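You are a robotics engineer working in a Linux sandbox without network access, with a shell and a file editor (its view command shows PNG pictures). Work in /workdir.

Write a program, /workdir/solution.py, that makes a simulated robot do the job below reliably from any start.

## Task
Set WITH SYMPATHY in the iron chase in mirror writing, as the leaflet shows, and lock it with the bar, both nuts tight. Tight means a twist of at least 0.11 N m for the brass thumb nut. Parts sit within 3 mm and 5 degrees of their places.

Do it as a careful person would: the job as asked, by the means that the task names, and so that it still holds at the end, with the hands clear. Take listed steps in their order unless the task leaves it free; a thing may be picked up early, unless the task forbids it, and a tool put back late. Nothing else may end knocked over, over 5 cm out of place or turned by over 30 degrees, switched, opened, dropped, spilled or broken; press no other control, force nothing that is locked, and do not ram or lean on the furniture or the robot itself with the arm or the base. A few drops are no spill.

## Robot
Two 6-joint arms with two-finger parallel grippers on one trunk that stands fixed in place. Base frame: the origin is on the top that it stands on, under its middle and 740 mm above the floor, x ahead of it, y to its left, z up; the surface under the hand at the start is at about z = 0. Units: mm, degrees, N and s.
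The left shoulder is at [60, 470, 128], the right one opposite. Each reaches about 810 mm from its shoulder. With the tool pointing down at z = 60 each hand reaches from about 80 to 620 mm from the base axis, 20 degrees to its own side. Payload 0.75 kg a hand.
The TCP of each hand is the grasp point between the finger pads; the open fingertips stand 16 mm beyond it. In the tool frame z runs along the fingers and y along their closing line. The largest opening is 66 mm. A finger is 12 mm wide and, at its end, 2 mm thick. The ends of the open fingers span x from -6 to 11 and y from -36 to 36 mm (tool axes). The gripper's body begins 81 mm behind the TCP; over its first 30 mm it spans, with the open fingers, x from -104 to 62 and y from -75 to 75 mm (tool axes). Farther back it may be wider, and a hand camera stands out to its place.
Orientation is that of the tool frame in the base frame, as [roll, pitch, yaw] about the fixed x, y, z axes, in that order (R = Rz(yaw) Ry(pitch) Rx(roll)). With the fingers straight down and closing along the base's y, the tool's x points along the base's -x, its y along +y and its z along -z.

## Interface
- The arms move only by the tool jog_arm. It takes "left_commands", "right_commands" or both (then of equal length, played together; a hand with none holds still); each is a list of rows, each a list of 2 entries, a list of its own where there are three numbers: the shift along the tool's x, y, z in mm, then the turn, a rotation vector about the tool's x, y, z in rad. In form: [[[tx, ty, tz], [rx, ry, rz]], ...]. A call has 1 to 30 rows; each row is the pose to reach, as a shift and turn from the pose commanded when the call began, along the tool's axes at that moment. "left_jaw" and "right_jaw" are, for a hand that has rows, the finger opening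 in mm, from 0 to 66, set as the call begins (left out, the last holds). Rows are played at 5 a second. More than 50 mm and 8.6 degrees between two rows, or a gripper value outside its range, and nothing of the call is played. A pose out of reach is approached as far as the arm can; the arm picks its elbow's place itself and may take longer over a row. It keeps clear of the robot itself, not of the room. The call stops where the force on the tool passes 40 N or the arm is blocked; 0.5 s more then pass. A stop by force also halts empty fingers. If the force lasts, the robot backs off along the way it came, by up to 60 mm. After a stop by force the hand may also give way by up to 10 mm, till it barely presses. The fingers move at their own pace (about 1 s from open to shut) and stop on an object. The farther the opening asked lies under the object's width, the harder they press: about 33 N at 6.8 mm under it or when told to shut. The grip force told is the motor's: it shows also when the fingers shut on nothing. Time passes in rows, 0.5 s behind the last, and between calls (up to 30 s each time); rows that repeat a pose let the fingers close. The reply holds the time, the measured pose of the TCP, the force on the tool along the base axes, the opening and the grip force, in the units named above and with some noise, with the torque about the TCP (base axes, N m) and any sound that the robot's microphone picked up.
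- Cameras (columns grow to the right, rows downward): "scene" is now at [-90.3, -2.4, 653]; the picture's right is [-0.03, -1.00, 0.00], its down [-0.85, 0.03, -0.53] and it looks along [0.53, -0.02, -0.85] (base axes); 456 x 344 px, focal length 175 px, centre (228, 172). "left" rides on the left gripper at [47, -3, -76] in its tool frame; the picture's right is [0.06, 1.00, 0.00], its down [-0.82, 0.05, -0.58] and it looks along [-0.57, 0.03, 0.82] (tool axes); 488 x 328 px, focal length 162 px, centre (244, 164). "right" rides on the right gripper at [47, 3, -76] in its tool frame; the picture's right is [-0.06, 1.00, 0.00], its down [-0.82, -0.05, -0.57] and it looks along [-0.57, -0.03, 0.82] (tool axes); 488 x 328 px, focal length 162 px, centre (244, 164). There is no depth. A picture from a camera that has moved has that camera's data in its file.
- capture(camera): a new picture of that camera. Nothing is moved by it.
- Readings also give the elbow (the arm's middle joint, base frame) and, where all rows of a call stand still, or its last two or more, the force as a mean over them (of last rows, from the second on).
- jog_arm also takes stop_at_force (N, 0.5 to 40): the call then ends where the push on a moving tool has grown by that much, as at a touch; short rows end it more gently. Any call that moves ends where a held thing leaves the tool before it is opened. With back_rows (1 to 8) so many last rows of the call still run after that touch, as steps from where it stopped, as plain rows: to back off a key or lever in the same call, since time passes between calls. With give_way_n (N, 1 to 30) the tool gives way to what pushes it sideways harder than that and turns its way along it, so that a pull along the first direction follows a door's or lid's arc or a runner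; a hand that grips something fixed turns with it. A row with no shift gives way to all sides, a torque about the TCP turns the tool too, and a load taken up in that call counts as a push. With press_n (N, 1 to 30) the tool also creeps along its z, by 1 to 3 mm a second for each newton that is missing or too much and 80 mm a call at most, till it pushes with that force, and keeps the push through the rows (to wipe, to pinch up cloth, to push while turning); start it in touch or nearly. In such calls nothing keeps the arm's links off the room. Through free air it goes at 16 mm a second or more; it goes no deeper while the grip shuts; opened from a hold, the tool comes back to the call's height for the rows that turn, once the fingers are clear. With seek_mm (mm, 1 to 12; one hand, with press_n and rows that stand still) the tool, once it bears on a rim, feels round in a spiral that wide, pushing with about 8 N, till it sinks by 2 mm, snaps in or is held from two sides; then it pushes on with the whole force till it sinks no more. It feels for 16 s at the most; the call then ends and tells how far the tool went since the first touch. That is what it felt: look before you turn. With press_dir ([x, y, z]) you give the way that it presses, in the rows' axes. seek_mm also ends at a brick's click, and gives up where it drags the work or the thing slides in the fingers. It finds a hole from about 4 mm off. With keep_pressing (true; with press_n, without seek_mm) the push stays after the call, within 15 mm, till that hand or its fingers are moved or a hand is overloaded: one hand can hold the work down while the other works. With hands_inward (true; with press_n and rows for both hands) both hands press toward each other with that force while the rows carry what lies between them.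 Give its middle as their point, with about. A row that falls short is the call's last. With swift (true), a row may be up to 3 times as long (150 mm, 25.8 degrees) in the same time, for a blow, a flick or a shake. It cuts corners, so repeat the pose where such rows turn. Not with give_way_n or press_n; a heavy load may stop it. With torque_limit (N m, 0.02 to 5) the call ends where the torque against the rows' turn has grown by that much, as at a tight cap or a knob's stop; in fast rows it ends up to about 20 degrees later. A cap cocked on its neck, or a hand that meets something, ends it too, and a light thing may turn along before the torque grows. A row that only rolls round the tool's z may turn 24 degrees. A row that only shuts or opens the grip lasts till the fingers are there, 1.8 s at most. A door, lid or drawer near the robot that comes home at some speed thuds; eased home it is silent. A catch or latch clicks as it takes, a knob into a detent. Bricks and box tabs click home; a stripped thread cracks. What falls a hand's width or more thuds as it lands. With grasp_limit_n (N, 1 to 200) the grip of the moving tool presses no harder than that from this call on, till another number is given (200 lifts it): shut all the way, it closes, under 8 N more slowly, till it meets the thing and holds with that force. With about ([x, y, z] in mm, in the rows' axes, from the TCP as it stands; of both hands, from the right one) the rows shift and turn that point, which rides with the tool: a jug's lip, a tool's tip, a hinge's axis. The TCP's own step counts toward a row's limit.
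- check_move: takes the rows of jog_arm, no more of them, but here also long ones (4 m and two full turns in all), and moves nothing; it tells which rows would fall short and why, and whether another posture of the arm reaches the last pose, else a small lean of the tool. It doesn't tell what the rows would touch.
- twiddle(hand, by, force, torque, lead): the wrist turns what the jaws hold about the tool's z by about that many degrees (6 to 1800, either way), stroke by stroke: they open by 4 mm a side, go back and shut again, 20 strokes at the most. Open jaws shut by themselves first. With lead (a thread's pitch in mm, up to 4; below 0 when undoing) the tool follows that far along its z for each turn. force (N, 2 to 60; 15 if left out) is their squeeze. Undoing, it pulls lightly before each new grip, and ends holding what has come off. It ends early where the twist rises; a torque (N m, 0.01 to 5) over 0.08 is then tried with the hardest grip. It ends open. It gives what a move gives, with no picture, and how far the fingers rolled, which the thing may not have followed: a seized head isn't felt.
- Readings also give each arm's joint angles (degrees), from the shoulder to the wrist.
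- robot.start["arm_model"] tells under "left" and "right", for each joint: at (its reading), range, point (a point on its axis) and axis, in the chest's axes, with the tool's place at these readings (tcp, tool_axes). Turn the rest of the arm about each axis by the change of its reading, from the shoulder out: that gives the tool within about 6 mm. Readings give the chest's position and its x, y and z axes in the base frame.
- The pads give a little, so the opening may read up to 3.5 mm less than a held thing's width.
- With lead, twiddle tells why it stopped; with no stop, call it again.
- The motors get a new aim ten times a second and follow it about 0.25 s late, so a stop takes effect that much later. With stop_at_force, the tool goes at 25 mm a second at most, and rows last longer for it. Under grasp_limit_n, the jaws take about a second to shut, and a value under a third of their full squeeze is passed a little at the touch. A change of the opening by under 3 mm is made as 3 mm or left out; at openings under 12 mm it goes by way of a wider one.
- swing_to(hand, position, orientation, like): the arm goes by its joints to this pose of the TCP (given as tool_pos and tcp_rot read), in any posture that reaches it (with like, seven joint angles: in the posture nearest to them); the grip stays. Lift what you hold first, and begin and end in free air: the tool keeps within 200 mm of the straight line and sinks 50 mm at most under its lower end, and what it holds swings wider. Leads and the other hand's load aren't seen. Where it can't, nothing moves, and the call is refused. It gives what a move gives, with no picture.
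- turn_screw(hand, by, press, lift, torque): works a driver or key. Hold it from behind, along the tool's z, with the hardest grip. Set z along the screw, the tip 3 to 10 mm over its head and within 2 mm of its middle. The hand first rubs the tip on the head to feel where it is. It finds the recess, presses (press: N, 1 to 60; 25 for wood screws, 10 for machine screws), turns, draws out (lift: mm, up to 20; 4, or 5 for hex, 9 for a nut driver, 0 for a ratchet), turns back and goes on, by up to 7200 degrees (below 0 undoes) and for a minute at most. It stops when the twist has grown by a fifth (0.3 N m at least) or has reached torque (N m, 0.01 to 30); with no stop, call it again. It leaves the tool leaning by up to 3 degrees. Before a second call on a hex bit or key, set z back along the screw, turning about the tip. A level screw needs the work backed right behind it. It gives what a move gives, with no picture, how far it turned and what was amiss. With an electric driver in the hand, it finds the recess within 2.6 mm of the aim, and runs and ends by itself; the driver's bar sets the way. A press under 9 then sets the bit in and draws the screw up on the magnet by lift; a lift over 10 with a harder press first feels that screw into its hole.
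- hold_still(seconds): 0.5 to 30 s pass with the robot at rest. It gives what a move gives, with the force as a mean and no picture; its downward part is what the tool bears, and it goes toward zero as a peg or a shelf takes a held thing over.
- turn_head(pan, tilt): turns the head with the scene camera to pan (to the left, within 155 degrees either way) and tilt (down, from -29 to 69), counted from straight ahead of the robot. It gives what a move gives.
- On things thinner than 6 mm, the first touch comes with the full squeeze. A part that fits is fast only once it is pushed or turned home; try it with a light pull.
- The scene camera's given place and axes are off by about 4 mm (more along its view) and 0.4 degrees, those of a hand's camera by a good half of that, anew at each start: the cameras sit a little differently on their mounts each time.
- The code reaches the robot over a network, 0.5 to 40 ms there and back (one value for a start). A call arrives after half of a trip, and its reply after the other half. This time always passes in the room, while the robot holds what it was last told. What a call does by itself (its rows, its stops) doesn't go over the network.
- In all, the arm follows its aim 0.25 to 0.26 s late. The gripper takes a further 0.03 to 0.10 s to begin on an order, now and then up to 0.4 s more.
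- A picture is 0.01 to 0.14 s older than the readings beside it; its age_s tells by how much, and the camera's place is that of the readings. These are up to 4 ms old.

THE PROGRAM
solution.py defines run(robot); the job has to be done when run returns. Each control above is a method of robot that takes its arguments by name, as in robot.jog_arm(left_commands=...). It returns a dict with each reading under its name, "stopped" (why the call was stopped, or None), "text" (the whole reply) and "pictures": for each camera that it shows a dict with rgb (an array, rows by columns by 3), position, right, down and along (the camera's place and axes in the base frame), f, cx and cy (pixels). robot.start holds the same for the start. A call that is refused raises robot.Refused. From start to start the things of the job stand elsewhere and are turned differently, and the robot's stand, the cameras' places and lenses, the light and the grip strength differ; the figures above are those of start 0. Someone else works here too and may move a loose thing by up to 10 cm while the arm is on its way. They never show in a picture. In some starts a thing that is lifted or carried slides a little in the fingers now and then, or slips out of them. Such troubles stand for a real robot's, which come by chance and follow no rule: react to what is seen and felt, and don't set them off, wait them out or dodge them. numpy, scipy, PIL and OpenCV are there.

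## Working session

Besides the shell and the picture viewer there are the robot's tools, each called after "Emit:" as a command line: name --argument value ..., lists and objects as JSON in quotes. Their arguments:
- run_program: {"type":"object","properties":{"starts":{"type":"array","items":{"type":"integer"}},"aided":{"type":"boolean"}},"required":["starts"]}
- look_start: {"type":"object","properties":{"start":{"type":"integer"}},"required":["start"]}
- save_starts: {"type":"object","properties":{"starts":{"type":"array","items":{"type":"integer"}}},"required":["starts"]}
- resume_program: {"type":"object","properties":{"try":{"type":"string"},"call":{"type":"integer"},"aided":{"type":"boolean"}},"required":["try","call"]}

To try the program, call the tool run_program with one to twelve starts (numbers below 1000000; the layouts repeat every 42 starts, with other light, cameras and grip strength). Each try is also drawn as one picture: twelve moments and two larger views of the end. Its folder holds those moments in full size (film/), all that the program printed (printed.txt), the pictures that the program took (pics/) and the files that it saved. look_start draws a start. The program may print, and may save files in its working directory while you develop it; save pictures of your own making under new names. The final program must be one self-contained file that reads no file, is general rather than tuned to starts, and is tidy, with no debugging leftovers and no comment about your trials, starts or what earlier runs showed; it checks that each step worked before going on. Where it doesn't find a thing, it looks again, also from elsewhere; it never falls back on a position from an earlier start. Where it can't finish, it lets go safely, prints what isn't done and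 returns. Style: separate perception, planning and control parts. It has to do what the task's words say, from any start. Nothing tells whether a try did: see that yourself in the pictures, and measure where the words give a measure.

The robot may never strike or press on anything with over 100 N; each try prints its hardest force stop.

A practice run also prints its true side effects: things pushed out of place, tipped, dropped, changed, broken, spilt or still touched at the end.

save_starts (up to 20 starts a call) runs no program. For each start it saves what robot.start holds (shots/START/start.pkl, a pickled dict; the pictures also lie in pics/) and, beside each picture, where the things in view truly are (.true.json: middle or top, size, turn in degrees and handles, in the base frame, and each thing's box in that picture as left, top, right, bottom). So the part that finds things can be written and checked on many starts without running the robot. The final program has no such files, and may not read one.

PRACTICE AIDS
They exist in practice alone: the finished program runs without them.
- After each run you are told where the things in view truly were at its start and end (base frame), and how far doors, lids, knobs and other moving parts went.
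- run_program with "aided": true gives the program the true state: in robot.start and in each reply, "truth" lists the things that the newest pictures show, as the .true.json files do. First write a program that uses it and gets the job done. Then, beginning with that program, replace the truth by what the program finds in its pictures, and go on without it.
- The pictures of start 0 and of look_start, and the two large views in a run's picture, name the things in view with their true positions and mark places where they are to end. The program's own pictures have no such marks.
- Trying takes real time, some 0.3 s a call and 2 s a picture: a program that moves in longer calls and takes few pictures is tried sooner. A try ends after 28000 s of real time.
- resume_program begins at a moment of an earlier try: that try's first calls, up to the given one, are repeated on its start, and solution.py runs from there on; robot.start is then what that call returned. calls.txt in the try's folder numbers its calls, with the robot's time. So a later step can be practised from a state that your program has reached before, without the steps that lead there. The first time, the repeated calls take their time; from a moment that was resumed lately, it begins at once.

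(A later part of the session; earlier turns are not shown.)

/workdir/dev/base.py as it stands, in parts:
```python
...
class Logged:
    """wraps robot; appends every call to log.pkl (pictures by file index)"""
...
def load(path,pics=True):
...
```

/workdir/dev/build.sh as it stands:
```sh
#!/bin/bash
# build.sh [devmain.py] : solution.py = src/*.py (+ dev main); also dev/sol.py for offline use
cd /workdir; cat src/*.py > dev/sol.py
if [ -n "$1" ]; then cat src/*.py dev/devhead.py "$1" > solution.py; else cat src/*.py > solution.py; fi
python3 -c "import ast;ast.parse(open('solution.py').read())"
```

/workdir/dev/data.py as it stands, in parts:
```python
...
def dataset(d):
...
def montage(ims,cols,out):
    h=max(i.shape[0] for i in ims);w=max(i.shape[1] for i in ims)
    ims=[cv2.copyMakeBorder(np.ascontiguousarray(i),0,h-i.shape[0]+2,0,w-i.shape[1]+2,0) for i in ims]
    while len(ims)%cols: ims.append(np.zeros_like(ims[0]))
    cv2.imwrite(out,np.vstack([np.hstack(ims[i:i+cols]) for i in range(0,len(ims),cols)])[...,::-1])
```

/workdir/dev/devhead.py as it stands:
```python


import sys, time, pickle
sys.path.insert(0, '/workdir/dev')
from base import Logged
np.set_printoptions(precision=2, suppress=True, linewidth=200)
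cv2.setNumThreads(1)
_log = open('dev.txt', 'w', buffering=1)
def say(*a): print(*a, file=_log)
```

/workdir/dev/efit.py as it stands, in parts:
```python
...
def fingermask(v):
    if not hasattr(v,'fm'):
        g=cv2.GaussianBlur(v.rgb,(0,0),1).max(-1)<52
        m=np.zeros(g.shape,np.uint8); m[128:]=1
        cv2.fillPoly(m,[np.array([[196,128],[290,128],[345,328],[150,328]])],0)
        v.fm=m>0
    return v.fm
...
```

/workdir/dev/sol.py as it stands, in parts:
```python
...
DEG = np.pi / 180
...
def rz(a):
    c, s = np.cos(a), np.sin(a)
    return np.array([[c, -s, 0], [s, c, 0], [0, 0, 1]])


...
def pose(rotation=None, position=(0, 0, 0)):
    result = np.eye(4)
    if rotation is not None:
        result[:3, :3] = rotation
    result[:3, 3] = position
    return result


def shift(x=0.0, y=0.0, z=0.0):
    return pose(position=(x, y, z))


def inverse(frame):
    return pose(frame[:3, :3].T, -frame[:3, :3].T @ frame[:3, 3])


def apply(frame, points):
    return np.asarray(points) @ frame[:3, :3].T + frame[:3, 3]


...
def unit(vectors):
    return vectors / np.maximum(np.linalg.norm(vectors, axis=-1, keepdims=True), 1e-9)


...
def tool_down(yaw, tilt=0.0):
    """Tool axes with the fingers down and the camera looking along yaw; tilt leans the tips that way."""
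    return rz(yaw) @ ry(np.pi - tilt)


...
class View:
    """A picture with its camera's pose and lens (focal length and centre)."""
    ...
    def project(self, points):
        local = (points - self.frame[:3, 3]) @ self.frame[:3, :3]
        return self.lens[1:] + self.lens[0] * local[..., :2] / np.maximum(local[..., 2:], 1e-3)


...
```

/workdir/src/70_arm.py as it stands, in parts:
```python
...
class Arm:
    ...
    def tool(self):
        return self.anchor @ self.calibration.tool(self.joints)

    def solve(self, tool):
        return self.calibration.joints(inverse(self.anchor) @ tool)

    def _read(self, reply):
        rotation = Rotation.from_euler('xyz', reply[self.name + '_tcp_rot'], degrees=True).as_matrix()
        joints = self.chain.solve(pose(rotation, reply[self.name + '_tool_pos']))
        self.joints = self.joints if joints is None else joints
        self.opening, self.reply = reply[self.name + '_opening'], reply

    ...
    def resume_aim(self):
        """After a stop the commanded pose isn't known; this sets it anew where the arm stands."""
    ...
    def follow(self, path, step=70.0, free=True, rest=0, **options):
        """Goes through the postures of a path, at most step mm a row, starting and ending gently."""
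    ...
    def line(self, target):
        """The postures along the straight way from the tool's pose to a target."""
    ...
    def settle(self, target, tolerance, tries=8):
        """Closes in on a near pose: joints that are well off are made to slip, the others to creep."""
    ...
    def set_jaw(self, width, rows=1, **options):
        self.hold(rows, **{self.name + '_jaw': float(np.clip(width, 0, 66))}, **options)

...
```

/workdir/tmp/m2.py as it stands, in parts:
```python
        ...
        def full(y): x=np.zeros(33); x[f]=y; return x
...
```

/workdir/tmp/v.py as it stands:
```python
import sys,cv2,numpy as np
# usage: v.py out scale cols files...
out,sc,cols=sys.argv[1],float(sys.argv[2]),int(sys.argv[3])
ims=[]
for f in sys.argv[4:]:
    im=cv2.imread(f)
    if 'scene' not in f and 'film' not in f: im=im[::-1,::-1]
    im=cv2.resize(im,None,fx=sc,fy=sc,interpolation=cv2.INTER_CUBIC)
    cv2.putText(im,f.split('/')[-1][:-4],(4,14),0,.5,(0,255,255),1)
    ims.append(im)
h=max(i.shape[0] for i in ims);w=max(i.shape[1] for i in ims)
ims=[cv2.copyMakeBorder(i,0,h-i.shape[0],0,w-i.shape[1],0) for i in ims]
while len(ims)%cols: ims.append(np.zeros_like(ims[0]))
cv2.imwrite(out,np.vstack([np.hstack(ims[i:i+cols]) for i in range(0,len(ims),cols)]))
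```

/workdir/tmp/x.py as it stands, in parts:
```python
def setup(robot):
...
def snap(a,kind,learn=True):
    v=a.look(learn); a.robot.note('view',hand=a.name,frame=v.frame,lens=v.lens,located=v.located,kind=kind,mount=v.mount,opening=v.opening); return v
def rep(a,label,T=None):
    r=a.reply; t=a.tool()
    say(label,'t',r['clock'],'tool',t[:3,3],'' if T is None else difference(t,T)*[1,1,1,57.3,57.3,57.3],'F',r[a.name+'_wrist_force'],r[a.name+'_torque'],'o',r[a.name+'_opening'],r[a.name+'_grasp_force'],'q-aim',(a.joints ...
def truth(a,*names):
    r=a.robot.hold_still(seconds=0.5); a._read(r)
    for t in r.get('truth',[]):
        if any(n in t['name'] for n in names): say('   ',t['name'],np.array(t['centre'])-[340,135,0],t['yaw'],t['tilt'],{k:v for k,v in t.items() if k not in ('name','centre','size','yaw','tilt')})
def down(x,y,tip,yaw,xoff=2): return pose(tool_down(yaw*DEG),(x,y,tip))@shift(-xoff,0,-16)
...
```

```bash
cd /workdir
cat > dev/x_bar0.py <<'E'
def run(robot):
    robot=Logged(robot); a,b=setup(robot)
    G=down(71.8,0.2,16,-90); a.follow([a.solve(shift(z=50)@G)],left_jaw=36); snap(a,'pre'); a.follow(a.line(shift(z=14)@G),15); rep(a,'pre',shift(z=14)@G)
    a.follow(a.line(G),6); rep(a,'at',G); a.set_jaw(0,6); rep(a,'shut',G); snap(a,'held',False); held=inverse(a.tool())@pose(None,(71.8,0.2,26))
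    U=shift(z=70)@G; a.follow(a.line(U),15,rest=2); rep(a,'up',U); snap(a,'held',False); truth(a,'bar')
    for z in (70,55,46):
        P=pose(None,(-89.9,0.2,z+15))@inverse(held); a.follow(a.line(P),15,rest=1); snap(a,'over',False); rep(a,'over',P)
    a.settle(P,0.5,8); rep(a,'settled',P); snap(a,'over',False); truth(a,'bar')
    for z in (42,38,34,30,27):
        P=pose(None,(-89.9,0.2,z+15))@inverse(held); a.follow(a.line(P),3,free=False); rep(a,f'z{z}',P)
    snap(a,'over',False); truth(a,'bar','chase')
    a.set_jaw(36,4); rep(a,'open'); a.follow(a.line(shift(z=60)@a.tool()),15); snap(a,'after'); truth(a,'bar','chase')
    G=down(-43.8,272.3,22,-30,0); a.follow([a.solve(shift(z=50)@G)],left_jaw=40); snap(a,'pre'); a.follow(a.line(shift(z=14)@G),15); a.settle(shift(z=14)@G,0.7,5); rep(a,'pre',shift(z=14)@G)
    a.follow(a.line(G),6); rep(a,'at',G); a.set_jaw(0,6); rep(a,'shut',G); snap(a,'held',False); held=inverse(a.tool())@pose(a.tool()[:3,:3],(-43.8,272.3,32))
    say('held',held[:3,3]); held[1,3]=0
    U=shift(z=70)@G; a.follow(a.line(U),15,rest=2); snap(a,'held',False)
    for z in (70,55,45):
        P=pose(tool_down(-60*DEG),(-89.9,55.2,z+21))@inverse(held); a.follow(a.line(P),15,rest=1); snap(a,'over',False); rep(a,'over',P)
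    a.settle(P,0.5,8); rep(a,'settled',P); truth(a,'nut')
    for z in (42,39,36):
        P=pose(tool_down(-60*DEG),(-89.9,55.2,z+21))@inverse(held); a.follow(a.line(P),3,free=False); rep(a,f'z{z}',P)
    snap(a,'over',False); truth(a,'nut')
    for i in range(3):
        r=robot.twiddle(hand='left',by=1080,lead=1.0,torque=0.2); a._read(r); rep(a,'twiddle'); snap(a,'over',False); truth(a,'nut','bar')
    a.resume_aim(); a.follow(a.line(shift(z=60)@a.tool()),15); snap(a,'after'); truth(a,'bar','chase','nut')
E
cat dev/xlib.py dev/x_bar0.py > tmp/x.py; dev/build.sh tmp/x.py
```

```text
(no output)
```

Emit:
run_program --starts '[11]' --aided true

```text
start 11: the program crashed; ended at 69 s after 62 calls; force stops 0; side effects: none; picture: runs/015_start11/film.png
truly, at the start (base frame, mm): iron chase middle [297.0, 135.0, 26.0], turned -90.0 degrees; butterfly block middle [178.0, -136.0, 12.0], turned 94.0 degrees; letter w block middle [245.0, 424.0, 23.0], turned -91.0 degrees; letter i block middle [359.0, -78.0, 23.0], turned 70.0 degrees; letter t block middle [245.0, 336.0, 23.0], turned 13.0 degrees; letter h block middle [172.0, 109.0, 12.0], turned 38.0 degrees; butterfly block middle [190.0, 553.0, 12.0], turned -3.0 degrees; letter s block middle [205.0, 307.0, 23.0], turned -16.0 degrees; letter y block middle [470.0, -186.0, 23.0], turned 16.0 degrees; letter m block middle [376.0, 269.0, 23.0], turned -52.0 degrees; letter p block middle [211.0, -251.0, 23.0], turned 123.0 degrees; letter a block middle [246.0, 560.0, 12.0], turned -171.0 degrees; letter t block middle [419.0, -155.0, 23.0], turned -9.0 degrees; letter h block middle [315.0, 350.0, 23.0], turned 14.0 degrees; letter y block middle [269.0, -179.0, 23.0], turned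 6.0 degrees; spacing strip middle [415.0, 463.0, 18.0], turned -109.0 degrees
truly, at the end (base frame, mm): iron chase middle [298.0, 135.0, 26.0], turned -90.0 degrees; letter w block middle [245.0, 424.0, 23.0], turned -91.0 degrees; letter i block middle [359.0, -78.0, 23.0], turned 70.0 degrees; letter t block middle [243.0, 336.0, 23.0], turned 15.0 degrees; letter s block middle [205.0, 307.0, 23.0], turned -16.0 degrees; letter t block middle [419.0, -155.0, 23.0], turned -9.0 degrees; letter y block middle [269.0, -179.0, 23.0], turned 6.0 degrees; spacing strip middle [415.0, 463.0, 18.0], turned -109.0 degrees; spacing strip middle [377.0, -255.0, 18.0], turned -93.0 degrees; lock bar middle [251.0, 134.0, 41.0], turned -91.0 degrees; brass thumb nut middle [262.0, 349.0, 24.0], turned 157.0 degrees; brass thumb nut middle [471.0, 15.0, 22.0], turned 80.0 degrees; green project board middle [340.0, 135.0, 10.0], turned -90.0 degrees; type setting leaflet middle [609.0, 139.0, 133.0], turned -91.0 degrees
Traceback (most recent call last):
  File "solution.py", line 579, in run
    P=pose(tool_down(-60*DEG),(-89.9,55.2,z+21))@inverse(held); a.follow(a.line(P),15,rest=1); snap(a,'over',False); rep(a,'over',P)
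                                                                ~~~~~~~~^^^^^^^^^^^^^^^^^^^^^
  File "solution.py", line 486, in follow
    self.play(aims + aims[-1:] * rest, swift=step > 22, **options)
    ~~~~~~~~~^^^^^^^^^^^^^^^^^^^^^^^^^^^^^^^^^^^^^^^^^^^^^^^^^^^^^
  File "solution.py", line 468, in play
    raise Trouble(f"the {self.name} arm was stopped: {self.reply['stopped'] or 'out of reach'}")
<run_path>.Trouble: the left arm was stopped: stopped in row 9 (left hand): the held thing left the tool; the commanded pose is now the measured one
```

```bash
cd /workdir && cat runs/015_start11/dev.txt | sed 's/\[\]$//; s/q-aim \[[^]]*\]//' | cut -c1-420
```

```text
pre t 26.2 tool [72.14 -2.19 46.34] [ 0.34 -0.39  0.34  0.14  0.08 -0.13] F [-1.0, 0.0, 1.0] [0.08, 0.07, 0.02] o 35.9 0.0  
at t 27.6 tool [72.02 -2.97 33.23] [ 0.22 -1.17  1.23 -0.27 -0.02 -0.07] F [0.5, -0.1, 1.6] [0.1, 0.04, -0.04] o 35.9 0.1  
shut t 29.5 tool [71.92 -2.87 32.93] [ 0.12 -1.07  0.93 -0.17 -0.02 -0.07] F [0.7, -1.1, 4.7] [0.03, 0.07, 0.0] o 21.4 29.2  
up t 31.7 tool [71.67 -1.11 97.82] [-0.13  0.69 -4.18  0.2   0.33  0.04] F [-0.6, 0.0, -4.6] [-0.13, -0.06, -0.02] o 21.4 28.8  
    lock bar [72.  2. 83.] -90.0 0 {'foot_top_z': [75.0, 91.0]}
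over t 35.9 tool [-87.1   -3.89  91.65] [ 1.51 -0.82 -0.7   0.03  0.13  0.31] F [2.6, -4.0, -1.2] [0.07, 0.02, -0.03] o 21.4 29.2  
over t 37.1 tool [-87.32  -3.56  79.05] [ 1.29 -0.49  1.7  -0.17 -0.26 -0.02] F [1.8, -0.6, 0.0] [0.07, 0.1, 0.03] o 21.4 29.2  
over t 38.2 tool [-87.86  -4.04  69.08] [ 0.74 -0.98  0.73 -0.15 -0.22 -0.15] F [0.8, -0.4, -0.7] [0.04, 0.1, -0.01] o 21.4 29.1  
settled t 41.6 tool [-89.06  -3.15  68.24] [-0.45 -0.08 -0.11 -0.09 -0.05 -0.12] F [-0.3, 0.0, -1.8] [-0.07, -0.04, 0.04] o 21.4 29.6  
    lock bar [-89.   0.  54.] -90.0 0 {'foot_top_z': [46.0, 61.0]}
z42 t 43.8 tool [-88.71  -3.08  64.99] [-0.11 -0.01  0.64 -0.16 -0.06 -0.21] F [-0.1, -0.5, 0.8] [0.09, 0.0, -0.04] o 21.4 28.8  
z38 t 45.0 tool [-88.82  -2.89  62.99] [-0.21  0.18  2.64 -0.16 -0.06 -0.21] F [-1.1, 0.5, 5.6] [0.13, 0.01, -0.06] o 21.4 29.0  
z34 t 46.3 tool [-89.32  -3.7   58.89] [-0.72 -0.63  2.54  0.03 -0.15 -0.32] F [0.1, -2.1, 4.3] [0.3, 0.07, 0.0] o 21.4 29.3  
z30 t 47.6 tool [-89.13  -4.09  58.37] [-0.53 -1.02  6.03 -0.27  0.05 -0.33] F [-2.1, 2.6, 17.8] [0.38, 0.14, -0.08] o 21.4 28.9  
z27 t 48.9 tool [-88.84  -4.79  58.38] [-0.24 -1.73  9.03 -0.56 -0.05 -0.43] F [-3.8, 3.9, 20.6] [0.37, 0.17, -0.11] o 21.4 28.8  
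    iron chase [-43.   0.  26.] -90.0 0 {'foot_top_z': [11.0, 41.0]}
    lock bar [-89.  -1.  44.] -91.0 5 {'foot_top_z': [29.0, 58.0]}
open t 53.0 tool [-88.72  -4.33  58.79]  F [0.3, -0.4, 0.7] [0.03, 0.06, 0.0] o 36.3 0.2  
    iron chase [-42.   0.  26.] -90.0 0 {'foot_top_z': [11.0, 41.0]}
    lock bar [-89.  -1.  41.] -91.0 10 {'foot_top_z': [22.0, 61.0]}
pre t 60.7 tool [-44.27 272.45  52.18] [-0.47  0.15  0.18  0.04  0.02 -0.11] F [0.0, 0.5, -0.3] [0.02, -0.1, -0.01] o 40.6 0.1  
at t 62.0 tool [-43.84 272.41  38.66] [-0.04  0.11  0.66 -0.04 -0.06  0.14] F [0.1, -0.2, 1.9] [0.01, 0.06, 0.03] o 40.6 0.1  
shut t 64.2 tool [-44.03 272.41  38.36] [-0.23  0.11  0.36 -0.04 -0.06  0.14] F [1.2, 0.5, 4.7] [-0.02, -0.01, 0.0] o 24.2 29.3  
held [-1.37 -0.24  5.45]
```

```bash
cd /workdir && ls runs/015_start11/pics/*left.png | tail -9 | xargs python3 tmp/v.py tmp/m.png 1.1 3
```

```text
(no output)
```

View /workdir/tmp/m.png

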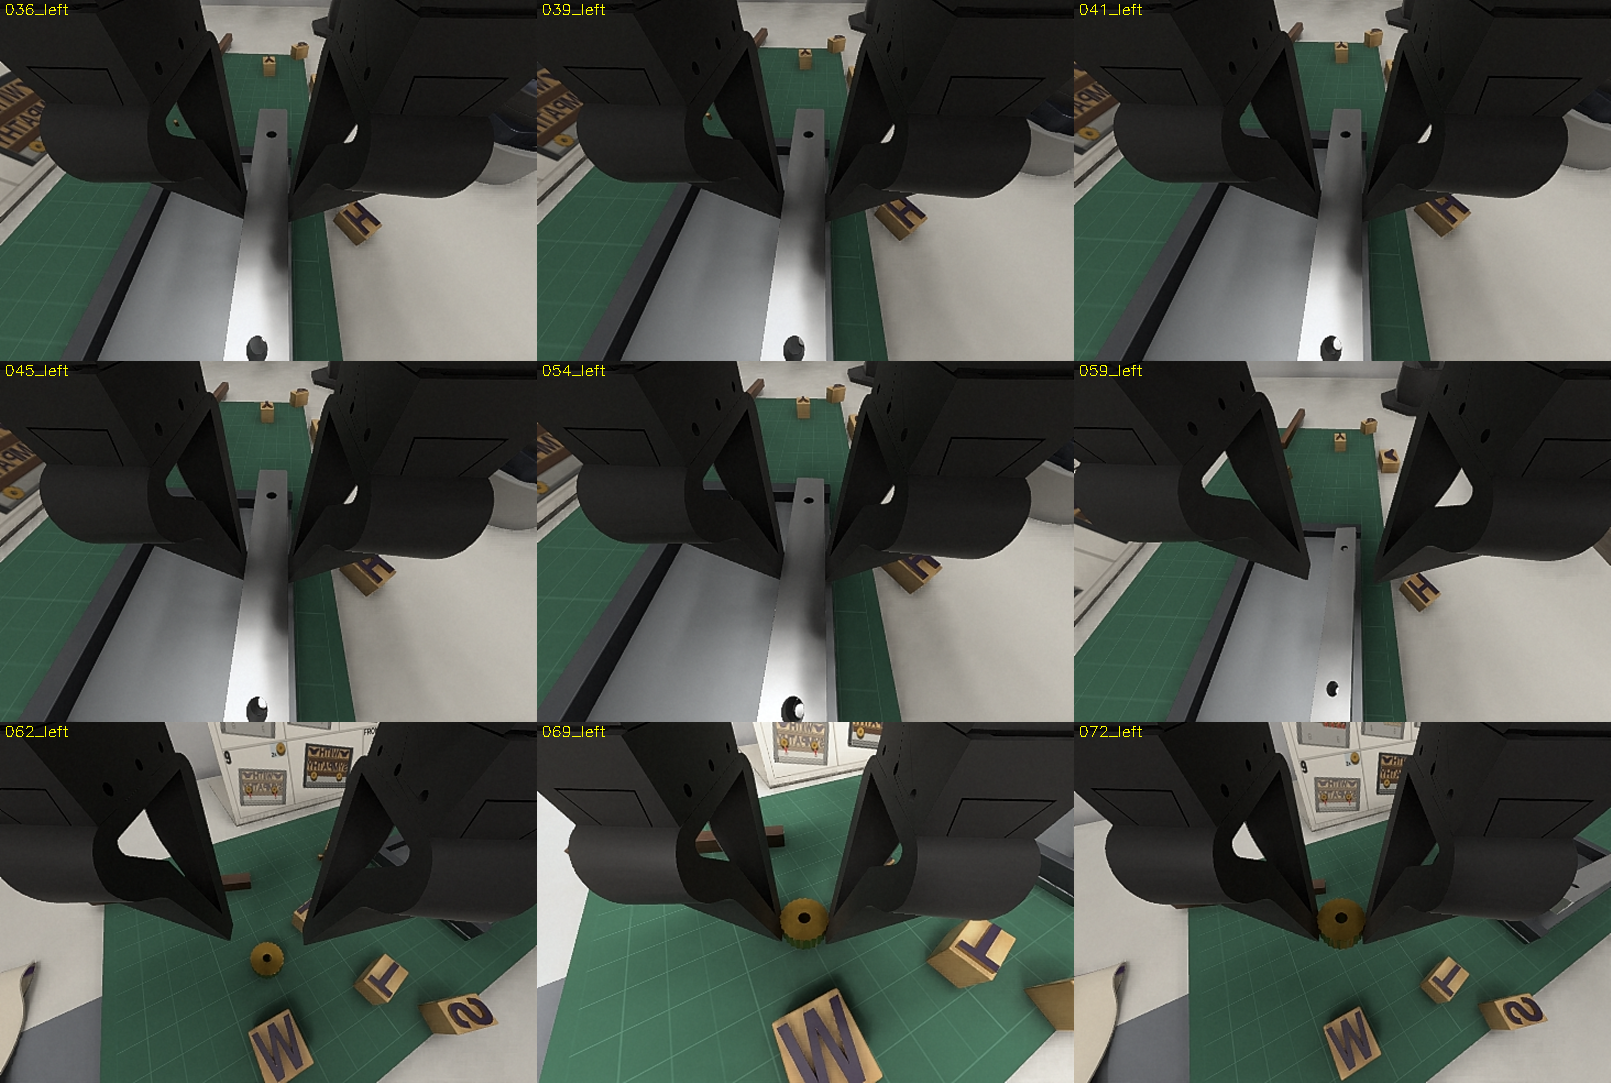

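```bash
cd /workdir && cat > dev/x_nut0.py <<'E'
def run(robot):
    robot=Logged(robot); a,b=setup(robot)
    G=down(-43.8,272.3,14,-30,1); a.follow([a.solve(shift(z=60)@G)],left_jaw=40); snap(a,'pre'); a.follow(a.line(shift(z=22)@G),15); a.settle(shift(z=22)@G,0.7,5); rep(a,'pre',shift(z=22)@G)
    a.follow(a.line(G),6); rep(a,'at',G); a.set_jaw(0,6); rep(a,'shut',G); snap(a,'held',False); held=inverse(a.tool())@pose(a.tool()[:3,:3],(-43.8,272.3,32))
    say('held',held[:3,3]); held[1,3]=0
    U=shift(z=70)@G; a.follow(a.line(U),15,rest=2); snap(a,'held',False)
    for z in (70,55,45):
        P=pose(tool_down(-60*DEG),(-89.9,55.2,z+21))@inverse(held); a.follow(a.line(P),15,rest=1); snap(a,'over',False); rep(a,'over',P)
    a.settle(P,0.5,8); rep(a,'settled',P); truth(a,'nut')
    for z in (42,39,37):
        P=pose(tool_down(-60*DEG),(-89.9,55.2,z+21))@inverse(held); a.follow(a.line(P),3,free=False); rep(a,f'z{z}',P)
    snap(a,'over',False); truth(a,'nut')
    for i in range(3):
        r=robot.twiddle(hand='left',by=720,lead=1.0,torque=0.2); a._read(r); rep(a,'twiddle'); snap(a,'over',False); truth(a,'nut')
    a.resume_aim(); a.follow(a.line(shift(z=60)@a.tool()),15); snap(a,'after'); truth(a,'chase','nut')
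E
cat dev/xlib.py dev/x_nut0.py > tmp/x.py; dev/build.sh tmp/x.py
```

```text
(no output)
```

Emit:
run_program --starts '[11,53]' --aided true

```text
start 11: the program ran to its end; ended at 215 s after 62 calls; force stops 0; side effects: none; picture: runs/016_start11/film.png
truly, at the start (base frame, mm): iron chase middle [297.0, 135.0, 26.0], turned -90.0 degrees; butterfly block middle [178.0, -136.0, 12.0], turned 94.0 degrees; letter w block middle [245.0, 424.0, 23.0], turned -91.0 degrees; letter i block middle [359.0, -78.0, 23.0], turned 70.0 degrees; letter t block middle [245.0, 336.0, 23.0], turned 13.0 degrees; letter h block middle [172.0, 109.0, 12.0], turned 38.0 degrees; butterfly block middle [190.0, 553.0, 12.0], turned -3.0 degrees; letter s block middle [205.0, 307.0, 23.0], turned -16.0 degrees; letter y block middle [470.0, -186.0, 23.0], turned 16.0 degrees; letter m block middle [376.0, 269.0, 23.0], turned -52.0 degrees; letter p block middle [211.0, -251.0, 23.0], turned 123.0 degrees; letter a block middle [246.0, 560.0, 12.0], turned -171.0 degrees; letter t block middle [419.0, -155.0, 23.0], turned -9.0 degrees; letter h block middle [315.0, 350.0, 23.0], turned 14.0 degrees; letter y block middle [269.0, -179.0, 23.0], turned 6.0 degrees; spacing strip middle [415.0, 463.0, 18.0], turned -109.0 degrees
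truly, at the end (base frame, mm): iron chase middle [296.0, 136.0, 26.0], turned -90.0 degrees; butterfly block middle [178.0, -136.0, 12.0], turned 94.0 degrees; letter i block middle [359.0, -78.0, 23.0], turned 70.0 degrees; letter h block middle [172.0, 109.0, 12.0], turned 38.0 degrees; letter y block middle [470.0, -186.0, 23.0], turned 16.0 degrees; letter m block middle [376.0, 269.0, 23.0], turned -52.0 degrees; letter t block middle [419.0, -155.0, 23.0], turned -9.0 degrees; letter h block middle [315.0, 350.0, 23.0], turned 14.0 degrees; letter y block middle [269.0, -179.0, 23.0], turned 6.0 degrees; spacing strip middle [377.0, -255.0, 18.0], turned -93.0 degrees; lock bar middle [412.0, 135.0, 19.0], turned -90.0 degrees; brass thumb nut middle [248.0, 190.0, 43.0], turned -66.0 degrees; brass thumb nut middle [471.0, 15.0, 22.0], turned 80.0 degrees; green project board middle [340.0, 135.0, 10.0], turned -90.0 degrees; type setting leaflet middle [609.0, 139.0, 133.0], turned -91.0 degrees

start 53: the program ran to its end; ended at 226 s after 60 calls; force stops 0; side effects: none; picture: runs/016_start53/film.png
truly, at the start (base frame, mm): iron chase middle [297.0, 135.0, 26.0], turned -90.0 degrees; butterfly block middle [178.0, -136.0, 12.0], turned 94.0 degrees; letter w block middle [245.0, 424.0, 23.0], turned -91.0 degrees; letter i block middle [359.0, -78.0, 23.0], turned 70.0 degrees; letter t block middle [245.0, 336.0, 23.0], turned 13.0 degrees; letter h block middle [172.0, 109.0, 12.0], turned 38.0 degrees; butterfly block middle [190.0, 553.0, 12.0], turned -3.0 degrees; letter s block middle [205.0, 307.0, 23.0], turned -16.0 degrees; letter y block middle [470.0, -186.0, 23.0], turned 16.0 degrees; letter m block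 middle [376.0, 269.0, 23.0], turned -52.0 degrees; letter p block middle [211.0, -251.0, 23.0], turned 123.0 degrees; letter a block middle [246.0, 560.0, 12.0], turned -171.0 degrees; letter t block middle [419.0, -155.0, 23.0], turned -9.0 degrees; letter h block middle [315.0, 350.0, 23.0], turned 14.0 degrees; letter y block middle [269.0, -179.0, 23.0], turned 6.0 degrees; spacing strip middle [415.0, 463.0, 18.0], turned -109.0 degrees
truly, at the end (base frame, mm): iron chase middle [298.0, 136.0, 26.0], turned -90.0 degrees; letter i block middle [359.0, -78.0, 23.0], turned 70.0 degrees; letter h block middle [172.0, 109.0, 12.0], turned 38.0 degrees; letter m block middle [376.0, 269.0, 23.0], turned -52.0 degrees; letter t block middle [419.0, -155.0, 23.0], turned -9.0 degrees; letter h block middle [315.0, 350.0, 23.0], turned 14.0 degrees; letter y block middle [269.0, -179.0, 23.0], turned 6.0 degrees; spacing strip middle [377.0, -255.0, 18.0], turned -93.0 degrees; brass thumb nut middle [250.0, 191.0, 45.0], turned -160.0 degrees; brass thumb nut middle [471.0, 15.0, 22.0], turned 80.0 degrees; green project board middle [340.0, 135.0, 10.0], turned -90.0 degrees; type setting leaflet middle [609.0, 139.0, 133.0], turned -91.0 degrees
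```

```bash
cd /workdir && cat runs/016_start*/dev.txt | sed 's/\[\]$//; s/q-aim \[[^]]*\]//' | cut -c1-520 | grep -v "131. -120"
```

```text
pre t 27.2 tool [-42.64 271.52  52.33] [ 0.3  -0.28  0.33 -0.1  -0.09 -0.06] F [0.9, 1.2, -0.5] [-0.01, -0.1, -0.05] o 40.2 0.0  
at t 28.8 tool [-42.82 271.11  30.5 ] [ 0.11 -0.69  0.5  -0.16 -0.08 -0.02] F [0.0, 0.1, 2.2] [0.03, 0.07, -0.01] o 40.2 0.0  
shut t 30.7 tool [-42.8  271.39  30.42] [ 0.14 -0.41  0.42  0.24 -0.19  0.08] F [-2.4, -0.3, 6.4] [0.03, 0.0, 0.01] o 24.6 29.0  
held [ 0.24  0.44 -1.91]
over t 36.9 tool [-89.56  56.94  88.02] [ 0.22  1.95 -1.08  0.14  0.18  0.24] F [-2.4, 2.9, -1.2] [-0.07, -0.01, 0.05] o 24.6 29.2  
over t 38.1 tool [-88.92  54.27  74.73] [ 0.86 -0.73  0.64  0.21 -0.04 -0.04] F [0.7, -1.1, 2.0] [0.07, 0.08, -0.03] o 24.6 29.5  
over t 39.2 tool [-89.34  54.53  63.74] [ 0.44 -0.47 -0.35  0.11 -0.14 -0.04] F [1.2, -0.1, 1.6] [0.11, 0.09, 0.02] o 24.6 29.2  
settled t 47.3 tool [-89.88  55.2   64.  ] [-0.1   0.21 -0.1   0.02  0.08 -0.04] F [-0.3, -1.1, -2.3] [-0.05, 0.02, -0.01] o 24.6 29.2  
    brass thumb nut [-90.  55.  55.] -74.0 0 {'foot_top_z': [45.0, 66.0]}
z42 t 49.2 tool [-89.6   54.39  61.2 ] [ 0.18 -0.61  0.11 -0.11 -0.1  -0.05] F [1.7, -0.6, 1.3] [0.02, 0.05, 0.01] o 24.6 29.0  
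z39 t 50.1 tool [-90.01  54.79  58.1 ] [-0.23 -0.2   0.   -0.02 -0.05 -0.05] F [1.4, -1.1, 1.2] [0.07, 0.07, 0.01] o 24.6 28.6  
z37 t 51.1 tool [-90.41  54.99  57.1 ] [-0.63 -0.    1.    0.06  0.01 -0.05] F [-0.4, 0.7, 7.6] [0.12, 0.07, 0.0] o 24.6 28.5  
    brass thumb nut [-90.  55.  48.] -74.0 0 {'foot_top_z': [38.0, 59.0]}
twiddle t 102.8 tool [-91.23  55.01  51.37]  F [-0.2, 0.3, -1.3] [-0.01, -0.06, -0.05] o 39.0 0.1  ['fingers rolled: 720.0', 'strokes: 6']
    brass thumb nut [-91.  55.  46.] -75.0 0 {'foot_top_z': [36.0, 57.0]}
twiddle t 154.0 tool [-92.13  55.9   47.83]  F [-0.4, 0.9, 1.1] [0.1, 0.05, 0.0] o 36.7 0.1  ['fingers rolled: 720.0', 'strokes: 6']
    brass thumb nut [-92.  55.  45.] -70.0 0 {'foot_top_z': [34.0, 55.0]}
twiddle t 210.2 tool [-92.66  56.74  44.21]  F [1.1, 0.1, -0.2] [0.0, -0.05, -0.01] o 56.2 0.0  ['fingers rolled: 720.0', 'strokes: 6']
    brass thumb nut [-92.  55.  43.] -66.0 0 {'foot_top_z': [32.0, 53.0]}
    iron chase [-44.   1.  26.] -90.0 0 {'foot_top_z': [11.0, 41.0]}
    brass thumb nut [-92.  55.  43.] -66.0 0 {'foot_top_z': [32.0, 53.0]}
pre t 29.1 tool [-42.71 271.23  52.31] [ 0.22 -0.57  0.31  0.01 -0.18  0.09] F [0.0, 0.0, -0.3] [0.04, 0.01, -0.04] o 40.0 0.1  
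at t 30.6 tool [-41.18 271.39  30.46] [ 1.75 -0.41  0.46 -0.09 -0.25 -0.07] F [0.3, -0.7, 1.5] [0.03, 0.11, 0.0] o 40.0 0.1  
shut t 32.8 tool [-41.58 271.59  29.86] [ 1.35 -0.21 -0.14  0.01 -0.08 -0.07] F [-0.4, -0.8, 4.5] [-0.02, 0.0, 0.03] o 24.4 33.2  
held [ 2.23 -0.11 -2.12]
over t 39.0 tool [-90.3   52.48  87.87] [-1.52 -0.78 -1.01  0.35  0.29 -0.21] F [-2.0, 3.5, -1.0] [-0.07, -0.05, -0.03] o 24.4 33.5  
over t 40.2 tool [-88.63  51.7   73.75] [ 0.16 -1.57 -0.14  0.07 -0.23 -0.31] F [0.3, -1.5, 0.6] [0.07, 0.11, 0.01] o 24.4 32.5  
over t 41.4 tool [-89.13  52.3   63.79] [-0.35 -0.96 -0.09  0.02 -0.28 -0.36] F [0.4, -0.7, 1.3] [0.08, 0.06, 0.01] o 24.4 32.3  
settled t 46.0 tool [-88.81  53.66  63.97] [-0.02  0.4   0.09  0.13  0.08 -0.02] F [-1.0, 1.0, -0.6] [0.04, 0.03, 0.01] o 24.4 33.0  
    brass thumb nut [-91.  55.  56.] -74.0 0 {'foot_top_z': [45.0, 66.0]}
z42 t 48.0 tool [-88.24  52.16  61.48] [ 0.54 -1.11  0.6  -0.44 -0.13 -0.13] F [0.6, -0.8, 1.7] [0.09, 0.03, -0.05] o 24.4 33.2  
z39 t 49.1 tool [-87.96  51.56  59.88] [ 0.82 -1.71  2.   -0.53 -0.18 -0.14] F [-0.4, 0.7, 10.1] [0.19, 0.06, 0.0] o 24.4 32.8  
z37 t 50.2 tool [-87.57  51.06  59.39] [ 1.21 -2.21  3.5  -0.79 -0.33 -0.14] F [-0.7, 0.2, 10.2] [0.18, 0.08, -0.03] o 24.4 33.0  
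    brass thumb nut [-89.  52.  51.] -74.0 5 {'foot_top_z': [39.0, 63.0]}
twiddle t 132.7 tool [-95.55  53.51  35.36]  F [-0.5, -3.4, -1.9] [-0.12, -0.07, -0.07] o 65.5 0.0  ['fingers rolled: 652.0', 'strokes: 5']
    brass thumb nut [-90.  55.  47.] 5.0 0 {'foot_top_z': [37.0, 58.0]}
twiddle t 177.9 tool [-90.53  54.85  44.71]  F [-1.6, 2.9, -0.9] [-0.08, -0.05, -0.02] o 65.5 0.1  ['stopped: the force on the tool changed by as much as was asked; the commanded pose is now the measured one', 'fingers rolled: 170.0', 'strokes: 2']
    brass thumb nut [-90.  56.  47.] -161.0 0 {'foot_top_z': [36.0, 57.0]}
twiddle t 221.9 tool [-88.04  55.99  43.97]  F [-0.2, -0.5, 0.3] [0.08, 0.06, 0.02] o 34.8 0.1  ['fingers rolled: 720.0', 'strokes: 5']
    brass thumb nut [-90.  56.  45.] -160.0 0 {'foot_top_z': [34.0, 55.0]}
    iron chase [-42.   1.  26.] -90.0 0 {'foot_top_z': [11.0, 41.0]}
    brass thumb nut [-90.  56.  45.] -160.0 0 {'foot_top_z': [34.0, 55.0]}
```

```bash
cd /workdir
cat > tmp/mk.py <<'E'
import sys; sys.path.insert(0,'dev')
from data import *
out={}
for d in sorted(glob.glob('runs/009*')+glob.glob('runs/010*')):
    D=dataset(d)
    if not D['calib']: continue
    out[int(d.split('start')[1])]=dict(truth=D['truth'],yc=D['yc'],views=[dict(rgb=cv2.imencode('.png',v.rgb)[1],frame=v.frame,lens=v.lens,hand=v.hand,kind=v.kind,mount=v.mount,opening=66.) for v in D['views']])
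pickle.dump(out,open('tmp/set.pkl','wb'))
E
python3 tmp/mk.py; cat >> dev/data.py <<'E'
_S={}
def scene(n):
    if not _S: _S.update(pickle.load(open('/workdir/tmp/set.pkl','rb')))
    if n is None: return sorted(_S)
    D=_S[n]; V=[]
    for d in D['views']:
        v=View(cv2.imdecode(d['rgb'],1),d['frame'].copy(),d['lens']); v.hand,v.kind,v.mount,v.opening=d['hand'],d['kind'],d['mount'],d['opening']; v.located=True; V.append(v)
    return V,D['truth'],D['yc']
def crop(v,p,mm,size=150,rgb=None):
    p=np.array(p,float); u=v.project(p); d=((p-v.frame[:3,3])@v.frame[:3,2]); s=size/2/(mm*v.lens[0]/d)
    M=np.array([[-s,0,size/2+s*(u[0]-.5)],[0,-s,size/2+s*(u[1]-.5)]]); return cv2.warpAffine(v.rgb if rgb is None else rgb,M,(size,size),flags=cv2.INTER_CUBIC)
E
cat > tmp/t1.py <<'E'
import sys; sys.path.insert(0,'dev')
from efit import *
ims=[]
for n in scene(None):
    V,T,yc=scene(n)
    ts=sorted([t for t in T if 'block' in t['name']],key=lambda t:-t['tilt'])
    for t in ts[:2]+ts[-1:]:
        c=[]
        for v in V:
            u=v.project(t['centre']); 
            if 15<u[0]<473 and 15<u[1]<300 and not fingermask(v)[int(u[1])+12,int(u[0])] and (t['centre']-v.frame[:3,3])@v.frame[:3,2]>0: c.append((np.linalg.norm(t['centre']-v.frame[:3,3]),v))
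        c.sort(key=lambda x:x[0]); c=c+c+c
        for k in (0,1): ims.append(crop(c[k][1],t['centre'],38,140) if c else np.zeros((140,140,3),'u1'))
montage(ims,12,'tmp/m.png')
E
python3 tmp/t1.py
```

```text
(no output)
```

View /workdir/tmp/m.png

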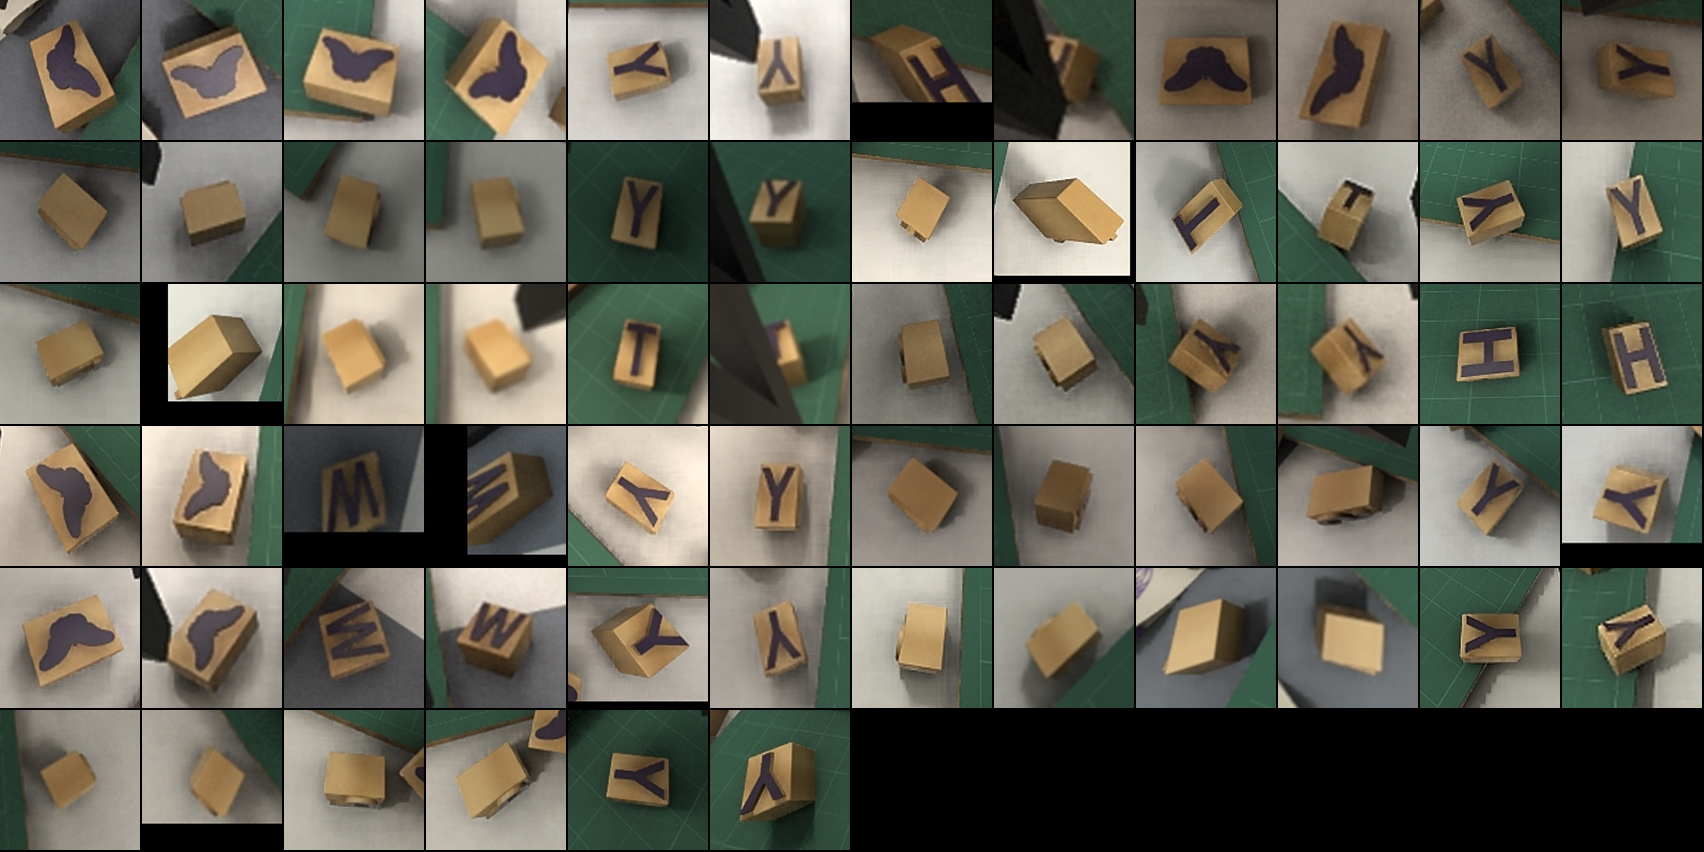

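```bash
cd /workdir && cat > tmp/t1.py <<'E'
import sys; sys.path.insert(0,'dev')
from efit import *
rng=np.random.default_rng(0)
C={}; mats=[]
def samp(v,P,name,ref):
    loc=(P-v.frame[:3,3])@v.frame[:3,:3]; u=v.project(P); ok=(loc[:,2]>20)&(np.linalg.norm(loc,axis=1)<260)&(u>3).all(1)&(u[:,0]<485)&(u[:,1]<122)
    u=u[ok].astype(int); 
    if len(u): c=v.s[u[:,1],u[:,0]]; C.setdefault(name,[]).append(np.c_[np.log(c[:,0]/c[:,1])-ref[0],np.log(c[:,2]/c[:,1])-ref[1],np.log(c[:,1])-ref[2]])
for n in scene(None):
    V,T,yc=scene(n); row=[]
    for v in V:
        v.s=cv2.GaussianBlur(v.rgb.astype(np.float32),(0,0),.7)+4
        if v.green[:122].sum()<1500: continue
        g=np.median(v.s[:122][v.green[:122]],0); ref=np.r_[np.log(g[0]/g[1]),np.log(g[2]/g[1]),np.log(g[1])]; row.append(np.r_[v.hand=='left',ref])
        ref=ref-[-.52,-.2,0] if sys.argv[1]=='1' else ref*[0,0,1]
        eye=v.frame[:3,3]
        samp(v,np.c_[rng.uniform(-130,130,30),rng.uniform(-390,390,30),np.full(30,11)],'mat',ref)
        samp(v,np.c_[rng.uniform(-200,-150,40),rng.uniform(-400,400,40),np.full(40,0)],'table',ref)
        if n not in(25,37):
            samp(v,np.c_[rng.uniform(-80,0,15),rng.uniform(-70,70,15),np.full(15,17)],'floor',ref)
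            samp(v,np.c_[rng.uniform(-100,20,15),rng.choice([-93,93],15),np.full(15,29.6)],'wall',ref)
        for t in T:
            if t['tilt'] or 'chase' in t['name']: continue
            F=pose(rz(t['yaw']*DEG),t['centre']); h=np.array(t['size'])/2
            if 'strip' in t['name']: samp(v,apply(F,rng.uniform(-1,1,(20,3))*h*[.9,.4,.4]),'strip',ref); continue
            samp(v,apply(F,np.c_[rng.uniform(-.7,.7,(10,2))*h[:2],np.full(10,10.5)]),'top',ref)
            for ax in (0,1):
                for s in (1,-1):
                    P=rng.uniform(-.6,.5,(4,3))*h; P[:,ax]=s*h[ax]; P=apply(F,P)
                    if unit(eye-P[0])@F[:3,ax]*s>.3: samp(v,P,'side',ref)
    row=np.array(row)
    for h in (1,0): r=row[row[:,0]==h,1:]; mats.append((n,h,r.mean(0),r.std(0)))
for m in mats[:12]: print(*m)
cols=dict(mat=(0,160,0),table=(150,150,150),floor=(0,200,200),wall=(0,0,0),strip=(255,0,0),top=(200,0,200),side=(255,150,0))
ims=[np.full((560,560,3),255,'u1') for _ in range(3)]
for k,c in cols.items():
    X=np.vstack(C[k]); X=X[rng.permutation(len(X))[:1500]]
    for x in X:
        for im,(a,b) in zip(ims,((x[0]*350,x[1]*350),(x[0]*350,x[2]*140),(x[1]*350,x[2]*140))): cv2.circle(im,(int(280+a),int(280-b)),1,c,-1)
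for im in ims:
    for t in range(0,561,70): cv2.line(im,(t,0),(t,560),(220,220,220)); cv2.line(im,(0,t),(560,t),(220,220,220))
montage(ims,3,'tmp/m%s.png'%sys.argv[1])
E
python3 tmp/t1.py 1; python3 tmp/t1.py 0 >/dev/null; python3 -c "
import cv2,numpy as np; cv2.imwrite('tmp/m.png',np.vstack([cv2.imread('tmp/m0.png')[:,:562],cv2.imread('tmp/m1.png')[:,:562]]).reshape(2,562,562,3).transpose(1,0,2,3).reshape(562,1124,3)); a=cv2.imread('tmp/m.png'); cv2.imwrite('tmp/m.png',np.hstack([a,cv2.imread('tmp/m1.png')[:,562:1124]]))"
```

```text
0 1 [-0.4  -0.19  4.34] [0.01 0.   0.15]
0 0 [-0.42 -0.18  4.67] [0.   0.   0.07]
3 1 [-0.38 -0.25  4.18] [0.01 0.01 0.12]
3 0 [-0.4  -0.23  4.4 ] [0.   0.01 0.14]
7 1 [-0.45 -0.18  4.19] [0.01 0.   0.11]
7 0 [-0.47 -0.2   4.23] [0.01 0.   0.09]
9 1 [-0.41 -0.22  4.63] [0.01 0.   0.08]
9 0 [-0.45 -0.21  4.61] [0.01 0.   0.12]
13 1 [-0.45 -0.21  4.38] [0.01 0.   0.15]
13 0 [-0.38 -0.25  4.76] [0.   0.   0.12]
19 1 [-0.44 -0.21  4.37] [0.01 0.   0.11]
19 0 [-0.4  -0.23  4.5 ] [0.01 0.   0.09]
```

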